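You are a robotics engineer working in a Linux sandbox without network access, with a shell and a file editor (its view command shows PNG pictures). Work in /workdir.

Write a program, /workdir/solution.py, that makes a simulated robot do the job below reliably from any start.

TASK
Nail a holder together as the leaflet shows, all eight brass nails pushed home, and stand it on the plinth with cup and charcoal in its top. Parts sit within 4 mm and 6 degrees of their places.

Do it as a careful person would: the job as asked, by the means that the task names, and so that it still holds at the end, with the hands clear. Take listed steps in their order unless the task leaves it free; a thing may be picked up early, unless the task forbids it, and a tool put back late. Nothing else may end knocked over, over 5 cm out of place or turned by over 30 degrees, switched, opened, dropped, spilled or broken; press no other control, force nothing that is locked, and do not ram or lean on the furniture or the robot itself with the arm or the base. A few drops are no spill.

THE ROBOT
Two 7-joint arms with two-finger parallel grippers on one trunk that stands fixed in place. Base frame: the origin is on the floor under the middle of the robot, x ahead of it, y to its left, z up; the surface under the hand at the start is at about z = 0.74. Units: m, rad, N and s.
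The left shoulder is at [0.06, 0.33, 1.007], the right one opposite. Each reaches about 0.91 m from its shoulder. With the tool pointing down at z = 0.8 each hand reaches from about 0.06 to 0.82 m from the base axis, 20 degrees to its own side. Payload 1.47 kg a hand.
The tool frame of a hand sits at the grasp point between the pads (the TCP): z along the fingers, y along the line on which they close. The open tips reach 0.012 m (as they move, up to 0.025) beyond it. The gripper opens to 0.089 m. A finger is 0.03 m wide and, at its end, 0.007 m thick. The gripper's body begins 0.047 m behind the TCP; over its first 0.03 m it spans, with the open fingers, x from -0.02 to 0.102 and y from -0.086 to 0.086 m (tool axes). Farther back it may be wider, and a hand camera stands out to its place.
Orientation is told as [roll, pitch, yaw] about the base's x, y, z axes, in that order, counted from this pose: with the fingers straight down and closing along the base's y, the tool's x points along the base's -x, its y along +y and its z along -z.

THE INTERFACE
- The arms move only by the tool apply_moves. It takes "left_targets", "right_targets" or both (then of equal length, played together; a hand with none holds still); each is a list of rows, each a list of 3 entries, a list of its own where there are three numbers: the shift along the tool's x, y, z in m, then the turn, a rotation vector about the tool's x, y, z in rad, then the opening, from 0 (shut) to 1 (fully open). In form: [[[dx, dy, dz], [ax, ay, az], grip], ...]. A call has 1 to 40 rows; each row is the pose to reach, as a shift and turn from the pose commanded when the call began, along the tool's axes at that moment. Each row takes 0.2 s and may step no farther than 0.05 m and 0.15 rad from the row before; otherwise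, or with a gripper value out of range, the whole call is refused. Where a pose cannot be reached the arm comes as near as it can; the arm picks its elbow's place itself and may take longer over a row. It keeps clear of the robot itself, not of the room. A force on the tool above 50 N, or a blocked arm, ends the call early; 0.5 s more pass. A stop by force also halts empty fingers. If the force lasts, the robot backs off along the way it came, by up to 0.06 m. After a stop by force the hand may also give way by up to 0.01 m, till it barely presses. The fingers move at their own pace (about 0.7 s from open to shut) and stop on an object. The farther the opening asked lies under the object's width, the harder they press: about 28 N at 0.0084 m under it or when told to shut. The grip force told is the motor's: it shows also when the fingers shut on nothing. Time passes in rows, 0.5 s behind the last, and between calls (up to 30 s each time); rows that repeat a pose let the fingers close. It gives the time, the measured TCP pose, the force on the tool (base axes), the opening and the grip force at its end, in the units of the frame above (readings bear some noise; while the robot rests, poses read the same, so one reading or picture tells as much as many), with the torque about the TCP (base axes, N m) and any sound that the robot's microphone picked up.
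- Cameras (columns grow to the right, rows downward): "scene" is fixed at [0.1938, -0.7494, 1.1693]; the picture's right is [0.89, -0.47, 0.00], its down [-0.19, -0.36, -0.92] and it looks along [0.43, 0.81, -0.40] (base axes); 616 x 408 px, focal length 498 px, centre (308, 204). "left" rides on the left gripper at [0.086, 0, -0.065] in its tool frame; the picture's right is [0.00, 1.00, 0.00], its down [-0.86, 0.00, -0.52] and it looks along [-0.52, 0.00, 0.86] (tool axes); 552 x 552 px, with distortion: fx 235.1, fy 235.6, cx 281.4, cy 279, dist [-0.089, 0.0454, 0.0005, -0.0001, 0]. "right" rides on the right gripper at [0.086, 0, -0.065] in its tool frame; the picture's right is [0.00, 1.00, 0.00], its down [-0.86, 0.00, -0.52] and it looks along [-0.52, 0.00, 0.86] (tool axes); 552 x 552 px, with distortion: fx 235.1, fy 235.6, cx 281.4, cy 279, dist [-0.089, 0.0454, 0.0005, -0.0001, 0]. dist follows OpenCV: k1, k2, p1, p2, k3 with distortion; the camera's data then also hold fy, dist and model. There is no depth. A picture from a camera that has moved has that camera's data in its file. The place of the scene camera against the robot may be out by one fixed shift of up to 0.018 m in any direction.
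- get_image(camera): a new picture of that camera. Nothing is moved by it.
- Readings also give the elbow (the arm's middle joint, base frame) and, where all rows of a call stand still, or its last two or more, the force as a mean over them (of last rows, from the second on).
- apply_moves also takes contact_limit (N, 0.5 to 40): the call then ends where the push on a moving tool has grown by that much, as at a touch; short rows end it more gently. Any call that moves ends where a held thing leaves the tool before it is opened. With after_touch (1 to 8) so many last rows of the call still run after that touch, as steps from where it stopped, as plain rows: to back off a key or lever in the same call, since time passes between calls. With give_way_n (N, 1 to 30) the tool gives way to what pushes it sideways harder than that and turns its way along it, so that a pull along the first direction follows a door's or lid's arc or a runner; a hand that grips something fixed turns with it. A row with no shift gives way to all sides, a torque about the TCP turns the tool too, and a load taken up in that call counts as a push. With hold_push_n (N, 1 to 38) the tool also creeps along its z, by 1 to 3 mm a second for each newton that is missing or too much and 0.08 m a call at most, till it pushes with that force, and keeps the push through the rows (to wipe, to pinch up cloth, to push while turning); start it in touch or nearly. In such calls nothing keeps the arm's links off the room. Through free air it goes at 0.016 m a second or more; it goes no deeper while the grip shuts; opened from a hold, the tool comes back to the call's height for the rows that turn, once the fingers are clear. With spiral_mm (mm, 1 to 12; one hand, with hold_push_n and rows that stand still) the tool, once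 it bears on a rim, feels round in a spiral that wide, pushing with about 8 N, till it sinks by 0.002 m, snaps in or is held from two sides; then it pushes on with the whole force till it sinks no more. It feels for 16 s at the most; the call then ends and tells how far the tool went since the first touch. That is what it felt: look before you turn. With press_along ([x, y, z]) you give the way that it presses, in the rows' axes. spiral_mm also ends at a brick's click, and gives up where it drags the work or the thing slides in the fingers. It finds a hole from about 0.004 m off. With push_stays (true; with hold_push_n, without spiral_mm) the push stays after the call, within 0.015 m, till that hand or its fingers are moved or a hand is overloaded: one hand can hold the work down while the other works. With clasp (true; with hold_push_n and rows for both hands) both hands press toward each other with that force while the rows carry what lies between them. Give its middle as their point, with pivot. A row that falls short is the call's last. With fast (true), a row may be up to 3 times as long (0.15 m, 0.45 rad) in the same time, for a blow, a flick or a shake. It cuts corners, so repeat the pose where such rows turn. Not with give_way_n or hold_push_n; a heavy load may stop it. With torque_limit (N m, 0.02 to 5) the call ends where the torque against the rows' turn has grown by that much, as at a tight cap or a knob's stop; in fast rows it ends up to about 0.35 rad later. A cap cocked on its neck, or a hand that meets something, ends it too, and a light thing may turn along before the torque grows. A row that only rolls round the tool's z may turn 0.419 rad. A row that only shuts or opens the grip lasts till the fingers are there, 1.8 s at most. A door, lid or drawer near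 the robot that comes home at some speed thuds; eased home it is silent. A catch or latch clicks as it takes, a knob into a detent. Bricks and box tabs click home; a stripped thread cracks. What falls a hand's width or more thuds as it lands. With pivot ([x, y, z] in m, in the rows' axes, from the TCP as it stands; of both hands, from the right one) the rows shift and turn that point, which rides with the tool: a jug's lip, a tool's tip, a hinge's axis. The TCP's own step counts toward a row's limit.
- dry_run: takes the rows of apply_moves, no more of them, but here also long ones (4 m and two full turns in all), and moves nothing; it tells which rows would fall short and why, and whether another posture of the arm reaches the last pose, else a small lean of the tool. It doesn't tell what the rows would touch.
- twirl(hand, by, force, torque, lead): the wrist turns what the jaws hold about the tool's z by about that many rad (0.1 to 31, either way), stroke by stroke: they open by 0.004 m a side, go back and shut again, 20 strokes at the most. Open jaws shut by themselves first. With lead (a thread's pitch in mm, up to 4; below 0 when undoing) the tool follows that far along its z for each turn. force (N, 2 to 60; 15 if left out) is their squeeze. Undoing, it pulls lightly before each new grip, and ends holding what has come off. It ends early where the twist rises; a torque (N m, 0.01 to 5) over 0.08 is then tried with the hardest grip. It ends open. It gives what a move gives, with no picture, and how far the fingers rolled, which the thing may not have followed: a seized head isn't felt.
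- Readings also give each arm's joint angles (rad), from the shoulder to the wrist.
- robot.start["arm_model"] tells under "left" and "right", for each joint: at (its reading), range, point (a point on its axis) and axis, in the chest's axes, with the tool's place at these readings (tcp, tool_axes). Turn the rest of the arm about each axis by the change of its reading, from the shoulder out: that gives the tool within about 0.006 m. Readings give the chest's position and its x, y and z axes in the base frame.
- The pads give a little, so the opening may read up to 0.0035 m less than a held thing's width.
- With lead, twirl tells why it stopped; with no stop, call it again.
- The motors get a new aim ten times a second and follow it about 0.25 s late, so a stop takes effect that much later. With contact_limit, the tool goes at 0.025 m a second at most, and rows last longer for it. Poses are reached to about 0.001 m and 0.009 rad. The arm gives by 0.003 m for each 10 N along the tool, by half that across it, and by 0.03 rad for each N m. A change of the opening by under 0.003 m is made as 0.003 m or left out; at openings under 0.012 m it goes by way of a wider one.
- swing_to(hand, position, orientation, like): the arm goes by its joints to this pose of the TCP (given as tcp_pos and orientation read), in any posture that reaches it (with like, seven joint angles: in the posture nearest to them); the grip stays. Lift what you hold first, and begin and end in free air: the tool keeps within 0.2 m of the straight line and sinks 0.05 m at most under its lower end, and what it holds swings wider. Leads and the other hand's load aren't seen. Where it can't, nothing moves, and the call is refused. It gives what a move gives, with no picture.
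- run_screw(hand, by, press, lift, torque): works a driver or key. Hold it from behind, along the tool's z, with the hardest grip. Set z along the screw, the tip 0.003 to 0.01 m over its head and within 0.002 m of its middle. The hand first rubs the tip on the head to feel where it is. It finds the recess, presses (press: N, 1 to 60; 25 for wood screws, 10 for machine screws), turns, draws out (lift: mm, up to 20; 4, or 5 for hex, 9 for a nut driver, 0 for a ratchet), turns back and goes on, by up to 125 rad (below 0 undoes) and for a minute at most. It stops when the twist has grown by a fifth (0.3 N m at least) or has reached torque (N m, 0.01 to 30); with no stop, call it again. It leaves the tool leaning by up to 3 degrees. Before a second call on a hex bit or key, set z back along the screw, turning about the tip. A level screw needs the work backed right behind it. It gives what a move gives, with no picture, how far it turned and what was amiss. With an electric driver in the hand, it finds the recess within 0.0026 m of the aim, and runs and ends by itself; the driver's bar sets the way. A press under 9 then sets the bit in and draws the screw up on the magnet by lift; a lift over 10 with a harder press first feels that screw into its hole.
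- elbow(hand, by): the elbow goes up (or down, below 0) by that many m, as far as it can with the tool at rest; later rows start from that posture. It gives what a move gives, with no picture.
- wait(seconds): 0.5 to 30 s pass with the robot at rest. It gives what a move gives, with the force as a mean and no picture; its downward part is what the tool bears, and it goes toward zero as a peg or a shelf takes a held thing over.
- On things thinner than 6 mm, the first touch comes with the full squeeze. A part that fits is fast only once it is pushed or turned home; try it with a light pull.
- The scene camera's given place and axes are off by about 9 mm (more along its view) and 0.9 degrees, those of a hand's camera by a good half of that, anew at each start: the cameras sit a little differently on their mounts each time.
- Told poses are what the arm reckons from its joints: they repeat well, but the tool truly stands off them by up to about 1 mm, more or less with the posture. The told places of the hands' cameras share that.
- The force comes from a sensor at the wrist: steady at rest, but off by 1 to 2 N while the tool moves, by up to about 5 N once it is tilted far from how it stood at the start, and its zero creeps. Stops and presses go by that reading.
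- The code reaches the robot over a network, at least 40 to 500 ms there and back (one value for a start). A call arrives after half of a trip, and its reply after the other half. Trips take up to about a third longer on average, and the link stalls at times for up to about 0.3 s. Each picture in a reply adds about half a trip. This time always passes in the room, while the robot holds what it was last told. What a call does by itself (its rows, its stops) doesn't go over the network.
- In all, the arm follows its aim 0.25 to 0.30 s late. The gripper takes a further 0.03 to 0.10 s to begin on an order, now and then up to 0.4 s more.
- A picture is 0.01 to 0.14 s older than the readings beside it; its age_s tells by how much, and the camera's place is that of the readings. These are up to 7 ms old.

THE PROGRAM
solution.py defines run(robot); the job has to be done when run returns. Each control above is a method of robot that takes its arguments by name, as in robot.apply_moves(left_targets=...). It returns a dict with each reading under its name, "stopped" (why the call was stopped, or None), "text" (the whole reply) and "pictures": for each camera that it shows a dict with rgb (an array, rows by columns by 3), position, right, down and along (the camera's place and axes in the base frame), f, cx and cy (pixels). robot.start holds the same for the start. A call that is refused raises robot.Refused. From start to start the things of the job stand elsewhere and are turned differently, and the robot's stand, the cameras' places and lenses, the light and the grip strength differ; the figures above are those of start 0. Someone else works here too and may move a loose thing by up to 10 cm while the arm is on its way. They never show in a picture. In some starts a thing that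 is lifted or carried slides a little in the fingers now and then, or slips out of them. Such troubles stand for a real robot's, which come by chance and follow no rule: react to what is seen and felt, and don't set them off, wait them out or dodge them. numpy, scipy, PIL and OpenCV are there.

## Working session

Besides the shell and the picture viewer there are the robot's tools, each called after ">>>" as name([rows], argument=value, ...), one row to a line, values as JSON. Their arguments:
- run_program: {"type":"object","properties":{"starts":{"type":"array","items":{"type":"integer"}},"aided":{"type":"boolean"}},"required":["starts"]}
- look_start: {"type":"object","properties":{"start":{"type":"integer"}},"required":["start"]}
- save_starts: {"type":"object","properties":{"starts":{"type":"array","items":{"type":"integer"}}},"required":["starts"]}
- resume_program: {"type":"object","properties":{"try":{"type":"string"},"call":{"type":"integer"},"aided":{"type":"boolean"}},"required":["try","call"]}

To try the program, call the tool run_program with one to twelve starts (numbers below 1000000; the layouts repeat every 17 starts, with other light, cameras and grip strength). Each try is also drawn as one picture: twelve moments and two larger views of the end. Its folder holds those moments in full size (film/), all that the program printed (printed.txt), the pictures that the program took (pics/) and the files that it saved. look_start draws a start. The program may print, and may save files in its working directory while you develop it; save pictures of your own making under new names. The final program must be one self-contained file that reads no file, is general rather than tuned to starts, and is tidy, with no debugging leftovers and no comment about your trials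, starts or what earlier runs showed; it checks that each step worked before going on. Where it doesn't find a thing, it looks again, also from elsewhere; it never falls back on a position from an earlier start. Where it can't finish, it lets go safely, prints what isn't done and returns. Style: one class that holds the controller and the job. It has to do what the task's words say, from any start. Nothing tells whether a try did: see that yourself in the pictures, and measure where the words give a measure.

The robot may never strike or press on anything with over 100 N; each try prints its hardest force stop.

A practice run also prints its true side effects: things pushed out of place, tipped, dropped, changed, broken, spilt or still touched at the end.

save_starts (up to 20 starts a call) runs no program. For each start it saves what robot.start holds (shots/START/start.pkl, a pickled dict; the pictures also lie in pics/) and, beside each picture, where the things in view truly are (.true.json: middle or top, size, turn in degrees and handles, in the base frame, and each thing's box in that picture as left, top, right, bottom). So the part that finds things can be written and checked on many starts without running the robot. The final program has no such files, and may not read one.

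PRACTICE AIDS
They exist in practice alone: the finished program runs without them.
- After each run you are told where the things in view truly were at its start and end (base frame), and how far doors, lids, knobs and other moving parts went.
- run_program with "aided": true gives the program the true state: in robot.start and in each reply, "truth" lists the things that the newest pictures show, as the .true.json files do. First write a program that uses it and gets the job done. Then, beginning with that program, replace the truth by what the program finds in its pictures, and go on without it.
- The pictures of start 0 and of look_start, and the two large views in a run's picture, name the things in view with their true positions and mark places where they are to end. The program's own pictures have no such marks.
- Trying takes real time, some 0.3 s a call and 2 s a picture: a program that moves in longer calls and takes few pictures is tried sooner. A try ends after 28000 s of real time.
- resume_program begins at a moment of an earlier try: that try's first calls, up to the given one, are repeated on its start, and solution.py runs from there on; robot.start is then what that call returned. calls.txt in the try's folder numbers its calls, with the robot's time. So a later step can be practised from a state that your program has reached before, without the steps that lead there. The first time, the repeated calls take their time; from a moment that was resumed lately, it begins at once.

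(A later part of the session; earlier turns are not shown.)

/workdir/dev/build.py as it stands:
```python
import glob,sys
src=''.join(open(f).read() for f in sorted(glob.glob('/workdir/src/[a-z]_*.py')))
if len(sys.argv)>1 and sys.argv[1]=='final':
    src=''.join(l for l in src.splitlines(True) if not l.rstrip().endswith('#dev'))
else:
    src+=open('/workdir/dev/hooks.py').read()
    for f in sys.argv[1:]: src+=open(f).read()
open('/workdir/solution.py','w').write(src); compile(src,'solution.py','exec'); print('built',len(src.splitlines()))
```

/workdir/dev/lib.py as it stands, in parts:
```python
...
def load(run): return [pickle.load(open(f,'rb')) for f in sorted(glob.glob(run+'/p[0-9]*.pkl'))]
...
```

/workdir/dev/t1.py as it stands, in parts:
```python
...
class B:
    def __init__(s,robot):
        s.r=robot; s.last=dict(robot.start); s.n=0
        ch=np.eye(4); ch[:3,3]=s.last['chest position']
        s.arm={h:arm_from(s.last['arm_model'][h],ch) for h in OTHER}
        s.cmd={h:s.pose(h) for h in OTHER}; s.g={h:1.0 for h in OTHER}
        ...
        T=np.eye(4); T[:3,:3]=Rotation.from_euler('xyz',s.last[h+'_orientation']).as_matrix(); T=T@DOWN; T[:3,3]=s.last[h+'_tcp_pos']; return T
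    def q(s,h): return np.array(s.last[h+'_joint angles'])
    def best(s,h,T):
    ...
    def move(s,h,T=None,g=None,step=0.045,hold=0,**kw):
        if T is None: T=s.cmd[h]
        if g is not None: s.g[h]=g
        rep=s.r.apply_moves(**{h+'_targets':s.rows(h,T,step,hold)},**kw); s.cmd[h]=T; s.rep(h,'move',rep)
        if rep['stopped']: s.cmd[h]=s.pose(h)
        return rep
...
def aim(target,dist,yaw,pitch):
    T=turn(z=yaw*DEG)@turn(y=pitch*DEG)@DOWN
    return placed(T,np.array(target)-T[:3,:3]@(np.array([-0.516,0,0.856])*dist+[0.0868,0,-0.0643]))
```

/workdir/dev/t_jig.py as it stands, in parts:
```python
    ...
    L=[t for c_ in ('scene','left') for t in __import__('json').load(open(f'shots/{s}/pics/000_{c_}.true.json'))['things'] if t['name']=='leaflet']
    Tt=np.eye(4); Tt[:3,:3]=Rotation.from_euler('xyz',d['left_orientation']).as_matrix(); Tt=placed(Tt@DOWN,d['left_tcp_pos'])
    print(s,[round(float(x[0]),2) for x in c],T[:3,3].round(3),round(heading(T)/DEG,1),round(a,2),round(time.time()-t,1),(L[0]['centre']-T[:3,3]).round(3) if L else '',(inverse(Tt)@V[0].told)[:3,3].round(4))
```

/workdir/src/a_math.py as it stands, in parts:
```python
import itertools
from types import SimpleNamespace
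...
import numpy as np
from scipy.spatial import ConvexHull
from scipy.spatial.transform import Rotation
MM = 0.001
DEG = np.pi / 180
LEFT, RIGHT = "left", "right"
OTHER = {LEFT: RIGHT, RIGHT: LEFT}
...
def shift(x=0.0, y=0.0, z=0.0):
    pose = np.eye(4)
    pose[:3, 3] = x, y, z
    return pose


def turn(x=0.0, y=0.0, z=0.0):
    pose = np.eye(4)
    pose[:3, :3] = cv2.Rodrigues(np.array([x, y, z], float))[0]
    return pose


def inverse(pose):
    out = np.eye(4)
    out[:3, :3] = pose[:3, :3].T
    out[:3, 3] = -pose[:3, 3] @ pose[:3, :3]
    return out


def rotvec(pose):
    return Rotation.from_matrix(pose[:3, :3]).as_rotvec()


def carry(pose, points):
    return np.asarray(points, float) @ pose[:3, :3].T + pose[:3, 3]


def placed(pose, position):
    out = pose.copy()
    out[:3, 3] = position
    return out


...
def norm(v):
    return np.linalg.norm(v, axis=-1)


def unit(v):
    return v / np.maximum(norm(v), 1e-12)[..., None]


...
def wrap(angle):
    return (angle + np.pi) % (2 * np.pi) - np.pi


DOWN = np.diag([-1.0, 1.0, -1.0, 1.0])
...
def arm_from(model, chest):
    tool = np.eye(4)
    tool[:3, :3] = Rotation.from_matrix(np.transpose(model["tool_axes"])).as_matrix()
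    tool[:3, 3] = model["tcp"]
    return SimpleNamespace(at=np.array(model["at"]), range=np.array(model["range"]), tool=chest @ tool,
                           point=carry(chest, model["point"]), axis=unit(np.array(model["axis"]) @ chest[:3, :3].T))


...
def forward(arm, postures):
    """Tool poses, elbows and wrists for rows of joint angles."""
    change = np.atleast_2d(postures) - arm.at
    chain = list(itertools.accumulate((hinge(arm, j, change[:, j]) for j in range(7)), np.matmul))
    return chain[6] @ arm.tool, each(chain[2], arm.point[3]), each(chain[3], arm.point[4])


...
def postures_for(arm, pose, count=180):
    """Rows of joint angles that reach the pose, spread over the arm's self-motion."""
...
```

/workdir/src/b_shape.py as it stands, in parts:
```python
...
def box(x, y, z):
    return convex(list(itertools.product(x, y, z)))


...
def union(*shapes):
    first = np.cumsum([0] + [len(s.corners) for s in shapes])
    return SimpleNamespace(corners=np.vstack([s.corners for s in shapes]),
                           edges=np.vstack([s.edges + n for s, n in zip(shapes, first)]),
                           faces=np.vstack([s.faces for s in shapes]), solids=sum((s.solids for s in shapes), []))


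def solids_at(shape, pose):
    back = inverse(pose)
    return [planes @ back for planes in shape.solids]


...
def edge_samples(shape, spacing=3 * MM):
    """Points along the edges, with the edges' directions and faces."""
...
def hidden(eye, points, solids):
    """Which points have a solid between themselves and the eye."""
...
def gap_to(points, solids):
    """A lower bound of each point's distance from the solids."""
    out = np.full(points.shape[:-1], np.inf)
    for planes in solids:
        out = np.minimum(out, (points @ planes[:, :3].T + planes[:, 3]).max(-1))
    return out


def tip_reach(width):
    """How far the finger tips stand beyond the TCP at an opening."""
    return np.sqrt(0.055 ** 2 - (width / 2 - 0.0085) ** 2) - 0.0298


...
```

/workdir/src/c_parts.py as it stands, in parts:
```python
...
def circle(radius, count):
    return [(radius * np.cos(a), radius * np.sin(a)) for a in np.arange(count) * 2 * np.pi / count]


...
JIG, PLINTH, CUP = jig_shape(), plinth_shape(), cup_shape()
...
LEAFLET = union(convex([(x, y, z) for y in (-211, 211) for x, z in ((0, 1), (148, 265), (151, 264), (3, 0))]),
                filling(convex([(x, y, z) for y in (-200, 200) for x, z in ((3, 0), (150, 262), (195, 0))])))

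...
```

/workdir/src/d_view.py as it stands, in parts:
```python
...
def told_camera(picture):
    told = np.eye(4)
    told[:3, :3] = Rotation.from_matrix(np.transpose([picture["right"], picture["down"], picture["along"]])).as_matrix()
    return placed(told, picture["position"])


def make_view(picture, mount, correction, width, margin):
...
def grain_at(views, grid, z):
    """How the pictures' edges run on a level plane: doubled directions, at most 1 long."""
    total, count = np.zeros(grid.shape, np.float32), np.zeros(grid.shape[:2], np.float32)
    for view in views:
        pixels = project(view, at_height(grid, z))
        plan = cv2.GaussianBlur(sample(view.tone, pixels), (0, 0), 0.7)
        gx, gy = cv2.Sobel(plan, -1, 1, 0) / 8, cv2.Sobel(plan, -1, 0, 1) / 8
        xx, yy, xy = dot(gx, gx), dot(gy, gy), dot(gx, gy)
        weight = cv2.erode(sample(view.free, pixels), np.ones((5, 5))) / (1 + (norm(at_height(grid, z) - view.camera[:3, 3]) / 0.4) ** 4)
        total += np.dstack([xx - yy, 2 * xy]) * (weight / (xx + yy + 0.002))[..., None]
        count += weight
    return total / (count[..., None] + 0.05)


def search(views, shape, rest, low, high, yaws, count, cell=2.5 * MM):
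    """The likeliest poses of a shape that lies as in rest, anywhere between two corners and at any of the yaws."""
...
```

```bash
cd /workdir && sed -i 's/((3, 0), (150, 262), (195, 0))/((3, 0), (149, 262), (153, 262), (195, 0))/' src/c_parts.py && sed -i 's/^import itertools/import functools\nimport itertools/' src/a_math.py && cat >> src/b_shape.py <<'E'


def filled(corners):
    """Points all over a convex body."""
    pairs = np.array(list(itertools.combinations(corners, 2)))
    return np.vstack([corners] + [pairs[:, 0] * part + pairs[:, 1] * (1 - part) for part in (0.25, 0.5, 0.75)])


@functools.lru_cache(None)
def hand_probes(width_mm):
    """Points that stand for the hand in its tool frame, and the room that each needs."""
    half, tip = width_mm / 2, tip_reach(width_mm * MM) / MM
    bodies = [(6, [(x * a, 52 * b, z) for x, z in ((25, -45), (37, -150)) for a in (-1, 1) for b in (-1, 1)]),
              (5, list(itertools.product((-59, -35), (-17, 17), (-120, -80))))]
    for side in (-1, 1):
        bodies += [(0.5, [(a * x, side * y, z) for a in (-1, 1) for y in (half, half + 6.5) for x, z in ((13, tip), (15.5, tip - 4))]),
                   (1, list(itertools.product((-15.5, 15.5), (side * half, side * (half + 6.5)), (tip - 42, tip - 8)))),
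                   (1, list(itertools.product((-9, 9), [side * (half + 13)], (tip - 42, tip - 12)))),
                   (3, [(x, side * y, z) for x in (-16, 16) for y, z in (
                       (half + 2, tip - 43), (half + 19, tip - 43), (half * 0.8 + 51, tip - 64 - half / 3))])]
    groups = [(room, filled(np.array(corners, float))) for room, corners in bodies]
    groups += [(27, [(92, 0, -82)]), (14, [(70, 0, -97), (52, 0, -108)]), (55, [(0, 0, z) for z in (-170, -210, -250)])]
    return (np.vstack([points for _, points in groups]) * MM,
            np.concatenate([np.full(len(points), room) for room, points in groups]) * MM)
E
cat > src/f_job.py <<'E'


class Trouble(Exception):
    """A step didn't work."""


def thing(name, shape, pose):
    return SimpleNamespace(name=name, shape=shape, pose=pose, size=norm(shape.corners).max())


class Job:
    """The controller of the two arms, and the job that they do."""

    def __init__(self, robot):
        self.robot = robot
        self.readings = dict(robot.start)
        chest = shift(*self.readings["chest position"])
        chest[:3, :3] = Rotation.from_matrix(np.transpose(self.readings["chest axes"])).as_matrix()
        self.arm = {hand: arm_from(self.readings["arm_model"][hand], chest) for hand in OTHER}
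        self.aim = {hand: self.measured(hand) for hand in OTHER}
        self.opening = {hand: WIDE_OPEN for hand in OTHER}
        self.mounts = {hand: [] for hand in OTHER}
        self.correction = {hand: None for hand in OTHER}
        self.load = {hand: None for hand in OTHER}
        self.things = {}
        self.table = 0.74

    # Readings

    def measured(self, hand):
        pose = np.eye(4)
        pose[:3, :3] = Rotation.from_euler("xyz", self.readings[hand + "_orientation"]).as_matrix()
        return placed(pose @ DOWN, self.readings[hand + "_tcp_pos"])

    def joints(self, hand):
        return np.array(self.readings[hand + "_joint angles"])

    def width(self, hand):
        return self.readings[hand + "_width"]

    def force(self, hand):
        return np.array(self.readings[hand + "_force"])

    # Planning

    def solids(self, *skip):
        return [planes for name, item in self.things.items() if name not in skip for planes in solids_at(item.shape, item.pose)]

    def gaps(self, points, skip=(), hand=None):
        """How far points are from the table and the things and, if a hand is named, from its partner."""
        gaps = points[..., 2] - self.table
        items = [item for name, item in self.things.items() if name not in skip]
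        if hand:
            other = OTHER[hand]
            items.append(thing(other, HAND_BULK, self.aim[other]))
            if self.load[other]:
                items.append(thing(other, self.load[other].shape, self.aim[other] @ self.load[other].pose))
        for item in items:
            near = norm(points - item.pose[:3, 3]) < item.size + 0.09
            if near.any():
                gaps[near] = np.minimum(gaps[near], gap_to(carry(inverse(item.pose), points[near]), item.shape.solids))
        return gaps

    def clearance(self, poses, width, skip=(), load=None, hand=None):
        """The room to spare round a hand and its load at each of the poses."""
        points, room = hand_probes(int(round(width / MM)))
        if load:
            outline = np.vstack([load.shape.corners, edge_samples(load.shape, 15 * MM).points])
            points, room = np.vstack([points, carry(load.pose, outline)]), np.r_[room, np.zeros(len(outline))]
        return (self.gaps(np.array([carry(pose, points) for pose in poses]), skip, hand) - room).min(1)

    def awkwardness(self, hand, postures):
        """A cost of postures: near joint limits, stretched, twisted, with a low elbow or with the arm near something."""
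        arm = self.arm[hand]
        _, elbow, wrist = forward(arm, postures)
        spare = np.minimum(postures - arm.range[:, 0], arm.range[:, 1] - postures)
        longest = norm(arm.point[3] - arm.point[0]) + norm(arm.point[4] - arm.point[3])
        stretch = norm(wrist - arm.point[0])
        room = self.gaps(np.stack([elbow * part + wrist * (1 - part) for part in (0, 0.3, 0.65, 1)], 1)).min(1)
        cost = (12 * (np.maximum(0.5 - spare, 0) ** 2).sum(1) + 0.3 * postures[:, 2] ** 2 + 0.15 * postures[:, 4] ** 2
                + 40 * np.maximum(stretch - longest + 0.03, 0) + 10 * np.maximum(0.26 - stretch, 0)
                + 10 * np.maximum(arm.point[0, 2] + 0.08 - elbow[:, 2], 0))
        return np.where((spare.min(1) > 0.1) & (stretch < longest - 4 * MM) & (stretch > 0.19) & (room > 0.065), cost, np.inf)

    def plan(self, hand, poses, near=None, haste=0.03):
        """The cost of going through poses that lie close together, and the posture to begin with."""
        later, later_cost = None, None
        for pose in poses[::-1]:
            postures = postures_for(self.arm[hand], pose, 360)
            cost = self.awkwardness(hand, postures) if len(postures) else np.zeros(0)
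            postures, cost = postures[cost < np.inf], cost[cost < np.inf] / len(poses)
            if not len(postures):
                return np.inf, None
            if later is not None:
                jump = cdist(postures, later, "sqeuclidean")
                cost = cost + np.where(jump < 2.5, 0.5 * jump + later_cost, np.inf).min(1)
            later, later_cost = postures, cost
        later_cost = later_cost + haste * ((later - (self.joints(hand) if near is None else near)) ** 2).sum(1)
        return later_cost.min(), later[later_cost.argmin()]

    def cheapest(self, options, judge):
        """Of (cost, option) pairs, the best once the judge's cost is added: (cost, option, the judge's finding)."""
        best = np.inf, None, None
        for cost, option in sorted(options, key=lambda pair: pair[0]):
            if cost + 0.15 >= best[0]:
                break
            more, finding = judge(option)
            if cost + more < best[0]:
                best = cost + more, option, finding
        return best

    def outward(self, hand, point, angle):
        """The turn that leans a hanging tool away from its shoulder."""
        x, y = unit(np.asarray(point)[:2] - self.arm[hand].point[0, :2])
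        return turn(y * angle, -x * angle)

    def swing_is_clear(self, hand, start, end):
        parts = np.linspace(0, 1, 7 + int(5 * abs(end - start).max()))
        poses, _, wrists = forward(self.arm[hand], start + parts[:, None] * (end - start))
        room = np.minimum(self.clearance(poses, self.width(hand), load=self.load[hand], hand=hand), self.gaps(wrists) - 0.06)
        way = np.r_[0, np.cumsum(norm(np.diff(poses[:, :3, 3], axis=0)))] + 0.03 * parts * abs(end - start).max()
        needed = np.minimum(np.minimum(room[0] + 0.15 * way, room[-1] + 0.15 * (way[-1] - way)) - 3 * MM, 15 * MM)
        return (room >= needed).all()

    def routes(self, hand, goal):
        """Lists of postures that lead clear of everything to the goal, the short ones first."""
        arm, start = self.arm[hand], self.joints(hand)
        if self.swing_is_clear(hand, start, goal):
            yield [goal]

        def raised(posture, up, back):
            pose = forward(arm, posture)[0][0]
            cost, found = self.plan(hand, [shift(*(unit(arm.point[0, :2] - pose[:2, 3]) * back), up) @ pose], posture, 2)
            return found if cost < np.inf else None

        for ends in ([(start + goal) / 2], [start], [goal], [start, goal], [start, (start + goal) / 2, goal]):
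            for up, back in ((0.05, 0), (0.06, 0.04), (0.12, 0.04), (0.12, 0.12), (0.2, 0.1), (0.22, 0.22)):
                stops = [raised(posture, up, back) for posture in ends] + [goal]
                if all(q is not None for q in stops) and all(self.swing_is_clear(hand, a, b) for a, b in zip([start] + stops, stops)):
                    yield stops

    # Moving

    def swing(self, hand, pose, posture):
        angles = Rotation.from_matrix((pose @ DOWN)[:3, :3]).as_euler("xyz")
        self.readings.update(self.robot.swing_to(hand=hand, position=pose[:3, 3].tolist(),
                                                 orientation=angles.tolist(), like=posture.tolist()))
        self.aim[hand] = pose
        self.trace("swing", hand)  #dev
        if self.readings["stopped"] or norm(self.measured(hand)[:3, 3] - pose[:3, 3]) > 5 * MM:
            self.aim[hand] = self.measured(hand)
            raise Trouble(f"the {hand} arm was stopped on its way")

    def travel(self, hand, pose, posture=None):
        """Takes a hand through free air to a pose."""
        if posture is None:
            cost, posture = self.plan(hand, [pose])
            if cost == np.inf:
                raise Trouble(f"a pose is out of the {hand} arm's reach")
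        for _ in range(3):
            before = self.joints(hand)
            for route in itertools.islice(self.routes(hand, posture), 6):
                try:
                    for stop in route[:-1]:
                        self.swing(hand, forward(self.arm[hand], stop)[0][0], stop)
                    return self.swing(hand, pose, posture)
                except self.robot.Refused:
                    self.log("REFUSED", sys.exc_info()[1])  #dev
                    if abs(self.joints(hand) - before).max() > 0.05:
                        break
            else:
                break
        raise Trouble(f"the {hand} arm finds no free way")

    def move(self, hand, pose, step=0.04, **options):
        """Moves a hand straight to a pose. Tells whether it got there without being stopped."""
        start = self.aim[hand]
        change = inverse(start) @ pose
        way, angle = change[:3, 3], rotvec(change)
        count = int(max(1, np.ceil(norm(angle) / 0.12), min(40, np.ceil(norm(way) / step))))
        rows = [[(way * n / count).tolist(), (angle * n / count).tolist(), self.opening[hand] / WIDE_OPEN]
                for n in range(1, count + 1)]
        self.readings.update(self.robot.apply_moves(**{hand + "_targets": rows}, **options))
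        self.aim[hand] = pose
        self.trace("move", hand)  #dev
        arrived = not self.readings["stopped"] and norm(self.measured(hand)[:3, 3] - pose[:3, 3]) < 15 * MM
        if not arrived:
            self.aim[hand] = self.measured(hand)
        return arrived

    def set_fingers(self, hand, width):
        self.opening[hand] = float(np.clip(width, 0, WIDE_OPEN))
        self.move(hand, self.aim[hand])
        return self.width(hand)

    def park(self, hand):
        """Takes a hand out of its partner's way."""
        shoulder = self.arm[hand].point[0]
        spot = shift(shoulder[0] + 0.3, shoulder[1] * 1.3, self.table + 0.28)
        if norm(self.aim[hand][:3, 3] - spot[:3, 3]) > 0.03:
            options = [(0, spot @ turn(z=yaw) @ DOWN) for yaw in np.arange(0, 360, 45) * DEG]
            _, pose, posture = self.cheapest(options, lambda option: self.plan(hand, [option]))
            self.travel(hand, pose, posture)

    # Seeing

    def picture(self, hand):
        picture = self.robot.get_image(camera=hand)["pictures"][hand]
        self.mounts[hand].append(inverse(self.measured(hand)) @ told_camera(picture))
        mount = np.mean(self.mounts[hand], 0)
        mount[:3, :3] = Rotation.from_matrix(mount[:3, :3]).as_matrix()
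        known = self.correction[hand] is not None
        view = make_view(picture, mount, self.correction[hand] if known else np.eye(4), self.width(hand), (2.5 if known else 8) * MM)
        self.keep(hand, picture, view)  #dev
        return view

    def look(self, hand, point, distance, yaw=None):
        """Takes a picture of a point from above, with the hand turned as near to the yaw as it can be."""
        options = []
        for angle, lean, farther in itertools.product(np.arange(0, 360, 30) * DEG, np.arange(0, 61, 12) * DEG, (0, 0.04, 0.09)):
            pose = self.outward(hand, point, lean) @ turn(z=angle + (yaw or 0)) @ DOWN
            sight = pose[:3, :3] @ SIGHT
            pose[:3, 3] = point - sight * (distance + farther) - pose[:3, :3] @ EYE
            cost = 4 * (1 + sight[2]) + 0.5 * lean + 15 * farther + (0 if yaw is None else abs(wrap(angle)))
            options.append((cost, pose))
        screens = [planes for planes in self.solids() if gap_to(np.array([point]), [planes])[0] > 12 * MM]

        def judge(pose):
            if self.clearance([pose], self.width(hand), load=self.load[hand], hand=hand)[0] < 12 * MM:
                return np.inf, None
            cost, posture = self.plan(hand, [pose])
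            return cost + 3 * hidden(carry(pose, EYE), point + AROUND, screens).mean(), posture

        cost, pose, posture = self.cheapest(options, judge)
        if cost == np.inf:
            raise Trouble(f"the {hand} hand can't look there")
        self.travel(hand, pose, posture)
        return self.picture(hand)
E
cat >> src/c_parts.py <<'E'

# The hands.
WIDE_OPEN = 0.0888
EYE = np.array([0.086, 0, -0.065])
SIGHT = unit(np.array([-0.3, 0, 1]))
AROUND = np.array([(x, y, 0) for x, y in circle(15 * MM, 6)])
HAND_BULK = union(box((-18, 18), (-60, 60), (-45, 25)), box((-60, 40), (-85, 85), (-150, -45)),
                  box((30, 112), (-15, 15), (-125, -62)), box((-90, 90), (-90, 90), (-310, -150)))
E
sed -i 's/^from scipy.spatial import ConvexHull/from scipy.spatial import ConvexHull\nfrom scipy.spatial.distance import cdist/' src/a_math.py
cat > dev/hooks.py <<'E'


import pickle as _pk, time as _time, sys, traceback as _tb
np.set_printoptions(suppress=True, linewidth=250)
_LOG = open('log.txt', 'w'); _T0 = _time.time(); _N = [0]
def _fmt(a):
    if isinstance(a, np.ndarray):
        if a.shape == (4, 4): return '<%s %s>' % (_fmt((a[:3, 3] / MM).round(1)), _fmt((Rotation.from_matrix(a[:3, :3]).as_euler('xyz') / DEG).round(1)))
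        return '[' + ' '.join('%g' % round(float(x), 4) for x in a.ravel()) + ']'
    if isinstance(a, (float, np.floating)): return '%g' % round(float(a), 4)
    return str(a)
def _log(self, *a):
    _LOG.write('#%d %.0fs ' % (getattr(self.robot, 'n', 0), self.readings['clock']) + ' '.join(_fmt(x) for x in a) + '\n'); _LOG.flush()
def _trace(self, tag, hand):
    r = self.readings; m = self.measured(hand)
    extra = [l for l in r['text'].splitlines() if not l.startswith(('left_', 'right_', 'clock', 'chest', 'left joints', 'right joints'))]
    self.log('  .', tag, hand[0], m @ DOWN, 'e', ((m[:3, 3] - self.aim[hand][:3, 3]) / MM).round(1), 'F', self.force(hand), 'w', round(self.width(hand) / MM, 1), r[hand + '_finger_force'], *(['q', self.joints(hand).round(1)] if tag == 'swing' else []), *extra)
def _keep(self, hand, picture, view):
    p = dict(picture); p.update(cam=hand, name=sys._getframe(2).f_code.co_name + '<' + sys._getframe(3).f_code.co_name, camera=view.camera, tool=view.tool, width=view.width, truth=self.robot.truth, call=self.robot.n, aim=dict(self.aim), table=self.table,
             things={k: v.pose for k, v in self.things.items()}, load={h: (l.name, l.pose) if l else None for h, l in self.load.items()})
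    _pk.dump(p, open('p%03d.pkl' % _N[0], 'wb')); view.n = _N[0]; self.log('  . pic', _N[0], hand[0], p['name']); _N[0] += 1
Job.log, Job.trace, Job.keep = _log, _trace, _keep
class _Spy:
    def __init__(s, robot): s.r = robot; s.start = robot.start; s.Refused = robot.Refused; s.n = 0; s.truth = None
    def __getattr__(s, name):
        def call(**k):
            s.n += 1
            out = getattr(s.r, name)(**k)
            if name == 'get_image': s.truth = out.get('truth')
            return out
        return call
E
cat > dev/x_survey.py <<'E'
def run(robot):
    self=Job(_Spy(robot))
    try:
        V=[make_view(robot.start['pictures'][h],inverse(self.measured(h))@told_camera(robot.start['pictures'][h]),np.eye(4),0.0887,8*MM) for h in OTHER]
        J=search(V[:1],JIG,shift(z=0.74),(0.3,-0.3),(0.85,0.4),np.arange(-30,31,2)*DEG,1,cell=4*MM)[0][1]
        self.things['jig']=thing('jig',JIG,J); self.things['leaflet']=thing('leaflet',LEAFLET,J@shift(0.105,-0.025))
        self.things['unknown']=thing('unknown',box((-300,400),(-600,600),(0,90)),J)
        for hand,x,y,z,d,yaw in [(RIGHT,-0.1,-0.33,0,0.27,0),(RIGHT,0.11,-0.36,0,0.27,180),(RIGHT,0,-0.3,0,0.27,90),(LEFT,-0.1,0.02,0.02,0.26,0),(LEFT,0,0,0.04,0.23,90),(LEFT,-0.04,0.04,0.04,0.23,180),(LEFT,0,0.05,0.04,0.23,270),(LEFT,-0.04,0.3,0.03,0.26,270),(LEFT,-0.04,0.33,0.03,0.28,180),
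                               (RIGHT,-0.04,-0.15,0.02,0.25,90),(RIGHT,-0.11,-0.08,0.02,0.25,180),(RIGHT,-0.11,-0.12,0.02,0.25,290)]:
            try: self.look(hand,carry(J,[x,y,z]),d,yaw*DEG)
            except Trouble as e: print(e,hand,x,y)
    except Exception: print(_tb.format_exc())
    print('real',round(_time.time()-_T0))
E
python3 dev/build.py dev/x_survey.py
```

```text
built 837
```

>>> run_program(starts=[12,6], aided=true)

```text
start 12: the program ran to its end; ended at 32 s after 24 calls; force stops 0; side effects: none; picture: runs/005_start12/film.png
truly, at the start (base frame, m): small plinth middle [0.742, -0.065, 0.76], turned 16.0 degrees; drilled side panel middle [0.61, 0.378, 0.78], turned -105.0 degrees; drilled side panel middle [0.564, 0.391, 0.78], turned -105.0 degrees; drilled keyhole panel middle [0.744, 0.429, 0.764], turned -172.0 degrees; drilled keyhole panel middle [0.727, 0.553, 0.764], turned -172.0 degrees; tin cup middle [0.9, -0.221, 0.76], turned 8.0 degrees; charcoal tablet middle [0.757, -0.245, 0.748], turned -87.0 degrees; slotted block middle [0.587, 0.384, 0.754], turned -105.0 degrees; nail block middle [0.612, -0.12, 0.746], turned -90.0 degrees
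truly, at the end (base frame, m): small plinth middle [0.742, -0.065, 0.76], turned 16.0 degrees; drilled side panel middle [0.61, 0.378, 0.78], turned -105.0 degrees; drilled side panel middle [0.564, 0.391, 0.78], turned -105.0 degrees; drilled keyhole panel middle [0.744, 0.429, 0.764], turned -172.0 degrees; drilled keyhole panel middle [0.727, 0.553, 0.764], turned -172.0 degrees; tin cup middle [0.9, -0.221, 0.76], turned 8.0 degrees; charcoal tablet middle [0.757, -0.245, 0.748], turned -87.0 degrees; brass dome nail middle [0.617, 0.206, 0.744], turned 39.0 degrees; brass dome nail middle [0.549, -0.018, 0.744], turned 116.0 degrees; brass dome nail middle [0.6, 0.051, 0.744], turned 69.0 degrees; brass dome nail middle [0.644, -0.006, 0.744], turned 154.0 degrees; brass dome nail middle [0.583, 0.135, 0.744], turned 27.0 degrees; brass dome nail middle [0.827, 0.011, 0.744], turned -38.0 degrees; brass dome nail middle [0.643, -0.239, 0.744], turned 26.0 degrees; brass dome nail middle [0.56, 0.082, 0.744], turned 174.0 degrees; nail block middle [0.612, -0.12, 0.746], turned -90.0 degrees
truly, parts that move: light switch turns from -8 (shut) to 8 (open) degrees: 8 at the start, 8 to 8 on the way, 8 at the end
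real 25

start 6: the program ran to its end; ended at 33 s after 24 calls; force stops 0; side effects: none; picture: runs/005_start6/film.png
truly, at the start (base frame, m): small plinth middle [0.435, -0.163, 0.76], turned -102.0 degrees; drilled side panel middle [0.301, 0.376, 0.78], turned -105.0 degrees; drilled side panel middle [0.255, 0.388, 0.78], turned -105.0 degrees; drilled keyhole panel middle [0.439, 0.306, 0.764], turned -180.0 degrees; drilled keyhole panel middle [0.438, 0.431, 0.764], turned -180.0 degrees; tin cup middle [0.443, -0.294, 0.76], turned -149.0 degrees; charcoal tablet middle [0.274, -0.036, 0.748], turned -171.0 degrees; brass dome nail middle [0.229, -0.036, 0.744], turned 139.0 degrees; brass dome nail middle [0.28, -0.381, 0.744], turned 114.0 degrees; brass dome nail middle [0.619, -0.268, 0.744], turned 135.0 degrees; brass dome nail middle [0.315, -0.332, 0.744], turned 86.0 degrees; brass dome nail middle [0.247, 0.079, 0.744], turned -152.0 degrees; brass dome nail middle [0.264, 0.039, 0.744], turned 52.0 degrees; brass dome nail middle [0.299, -0.119, 0.744], turned 6.0 degrees; brass dome nail middle [0.366, -0.433, 0.744], turned -115.0 degrees; leaflet middle [0.648, 0.046, 0.873], turned -91.0 degrees
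truly, at the end (base frame, m): small plinth middle [0.435, -0.163, 0.76], turned -102.0 degrees; drilled side panel middle [0.301, 0.376, 0.78], turned -105.0 degrees; drilled side panel middle [0.255, 0.388, 0.78], turned -105.0 degrees; drilled keyhole panel middle [0.439, 0.306, 0.764], turned -180.0 degrees; drilled keyhole panel middle [0.438, 0.431, 0.764], turned -180.0 degrees; tin cup middle [0.443, -0.294, 0.76], turned -149.0 degrees; charcoal tablet middle [0.274, -0.036, 0.748], turned -171.0 degrees; brass dome nail middle [0.229, -0.036, 0.744], turned 139.0 degrees; brass dome nail middle [0.315, -0.332, 0.744], turned 86.0 degrees; brass dome nail middle [0.247, 0.079, 0.744], turned -152.0 degrees; brass dome nail middle [0.264, 0.039, 0.744], turned 52.0 degrees; brass dome nail middle [0.299, -0.119, 0.744], turned 6.0 degrees; panel rest middle [0.439, 0.366, 0.75], turned -90.0 degrees; nail block middle [0.312, -0.22, 0.746], turned -90.0 degrees; slotted block middle [0.278, 0.382, 0.754], turned -105.0 degrees; leaflet middle [0.648, 0.046, 0.873], turned -91.0 degrees
real 24
```

```bash
cd /workdir; ls runs; cut -c1-200 runs/005_start12/log.txt | grep -v pic
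```

```text
002_start1
003_start0
004_start0
005_start12
005_start6
#1 3s   . swing r <[656 -156.6 933.9] [0.2 0 0]> e [0 0.7 0.3] F [-0.1 0.2 0] w 88.7 0.2 q [-0.2 0.6 0.7 1.4 -0.4 1.3 -2.6]
#3 7s   . swing r <[773.8 -194.2 913.9] [-4.8 23.6 179]> e [0.4 0.1 0.4] F [0 0.1 -0.1] w 88.7 0.1 q [0.2 0.7 0 1.4 -0 0.6 0.2]
#5 10s   . swing r <[708 -127.5 929.7] [-11.5 -3.4 90.1]> e [0.1 -0.5 -0.2] F [-0.1 0.2 0.2] w 88.7 0.1 q [0.3 0.6 -0.1 1.4 0 1 1.9]
#7 12s   . swing l <[647 192.6 944.1] [0.1 0 0.2]> e [0.3 0.1 0.1] F [0 0 -0.4] w 88.7 0.1 q [-0.4 0.6 0.8 1.5 -0.5 1.3 -2.6]
#9 15s   . swing l <[704.9 203 931.4] [-11.7 2.5 89.9]> e [0.3 -0.1 0.4] F [0.1 0.1 -0.4] w 88.7 0.1 q [0.1 0.5 0.1 1.5 -0.1 0.9 -1.3]
#11 18s   . swing l <[643.1 220.5 927.8] [2 11.8 -179.8]> e [-0.3 0.2 -0] F [0 0.2 0.1] w 88.7 0 q [0.2 0.3 -0 1.8 0 0.8 0.2]
#13 20s   . swing l <[702.3 210.8 932.7] [12 -1.9 -90.2]> e [0 -0.2 0.2] F [-0.1 0 -0.6] w 88.7 0 q [0.3 0.5 -0.1 1.5 0 0.9 1.7]
#15 22s   . swing l <[685.2 464.1 954.4] [0.2 -0.1 -90.1]> e [-0.4 1 0.4] F [-0.2 0.3 -0.3] w 88.7 0.1 q [-0.2 0.6 -0 1.2 0 1.3 1.3]
#17 25s   . swing l <[637.8 493.4 968.2] [-3.2 11.7 179.7]> e [-0.6 0.3 0.6] F [-0.3 0.1 -0.3] w 88.7 0.1 q [-0.3 0.3 0 1.7 -0 0.9 -0.3]
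#19 26s   . swing r <[668.7 22.3 932.4] [-10.7 -5.6 90.6]> e [-0.7 1.1 0.3] F [-0.2 0.5 -0.4] w 88.7 0 q [0.5 0.7 0 1.2 -0 1 2.1]
#21 29s   . swing r <[586.4 70.4 928.1] [-7.3 9.7 179.4]> e [0.6 -0.3 -0.2] F [0.3 0.2 -0.1] w 88.7 0.1 q [0.6 0.5 0.1 1.5 -0 0.9 0.7]
#23 32s   . swing r <[605 18.4 930] [11.7 2.9 -69.8]> e [-0 -0.4 0.1] F [0.1 0.2 0.2] w 88.7 0.1 q [0.5 0.5 0.1 1.6 -0.1 0.9 -1.3]
```

```bash
cd /workdir && ls && wc -l src/*.py dev/*.py
```

```text
dev
pics
runs
shots
solution.py
src
start0
tmp
  140 src/a_math.py
  122 src/b_shape.py
  109 src/c_parts.py
  184 src/d_view.py
  238 src/f_job.py
   42 dev/base0.py
    8 dev/build.py
   36 dev/cal0.py
   17 dev/crop.py
   27 dev/fitjig.py
   32 dev/fitparts.py
   41 dev/fitparts2.py
   32 dev/geo.py
   31 dev/hooks.py
   51 dev/lib.py
   16 dev/mont.py
   14 dev/survey.py
   45 dev/t1.py
   10 dev/t_jig.py
   58 dev/tri0.py
   13 dev/x_survey.py
 1266 total
```

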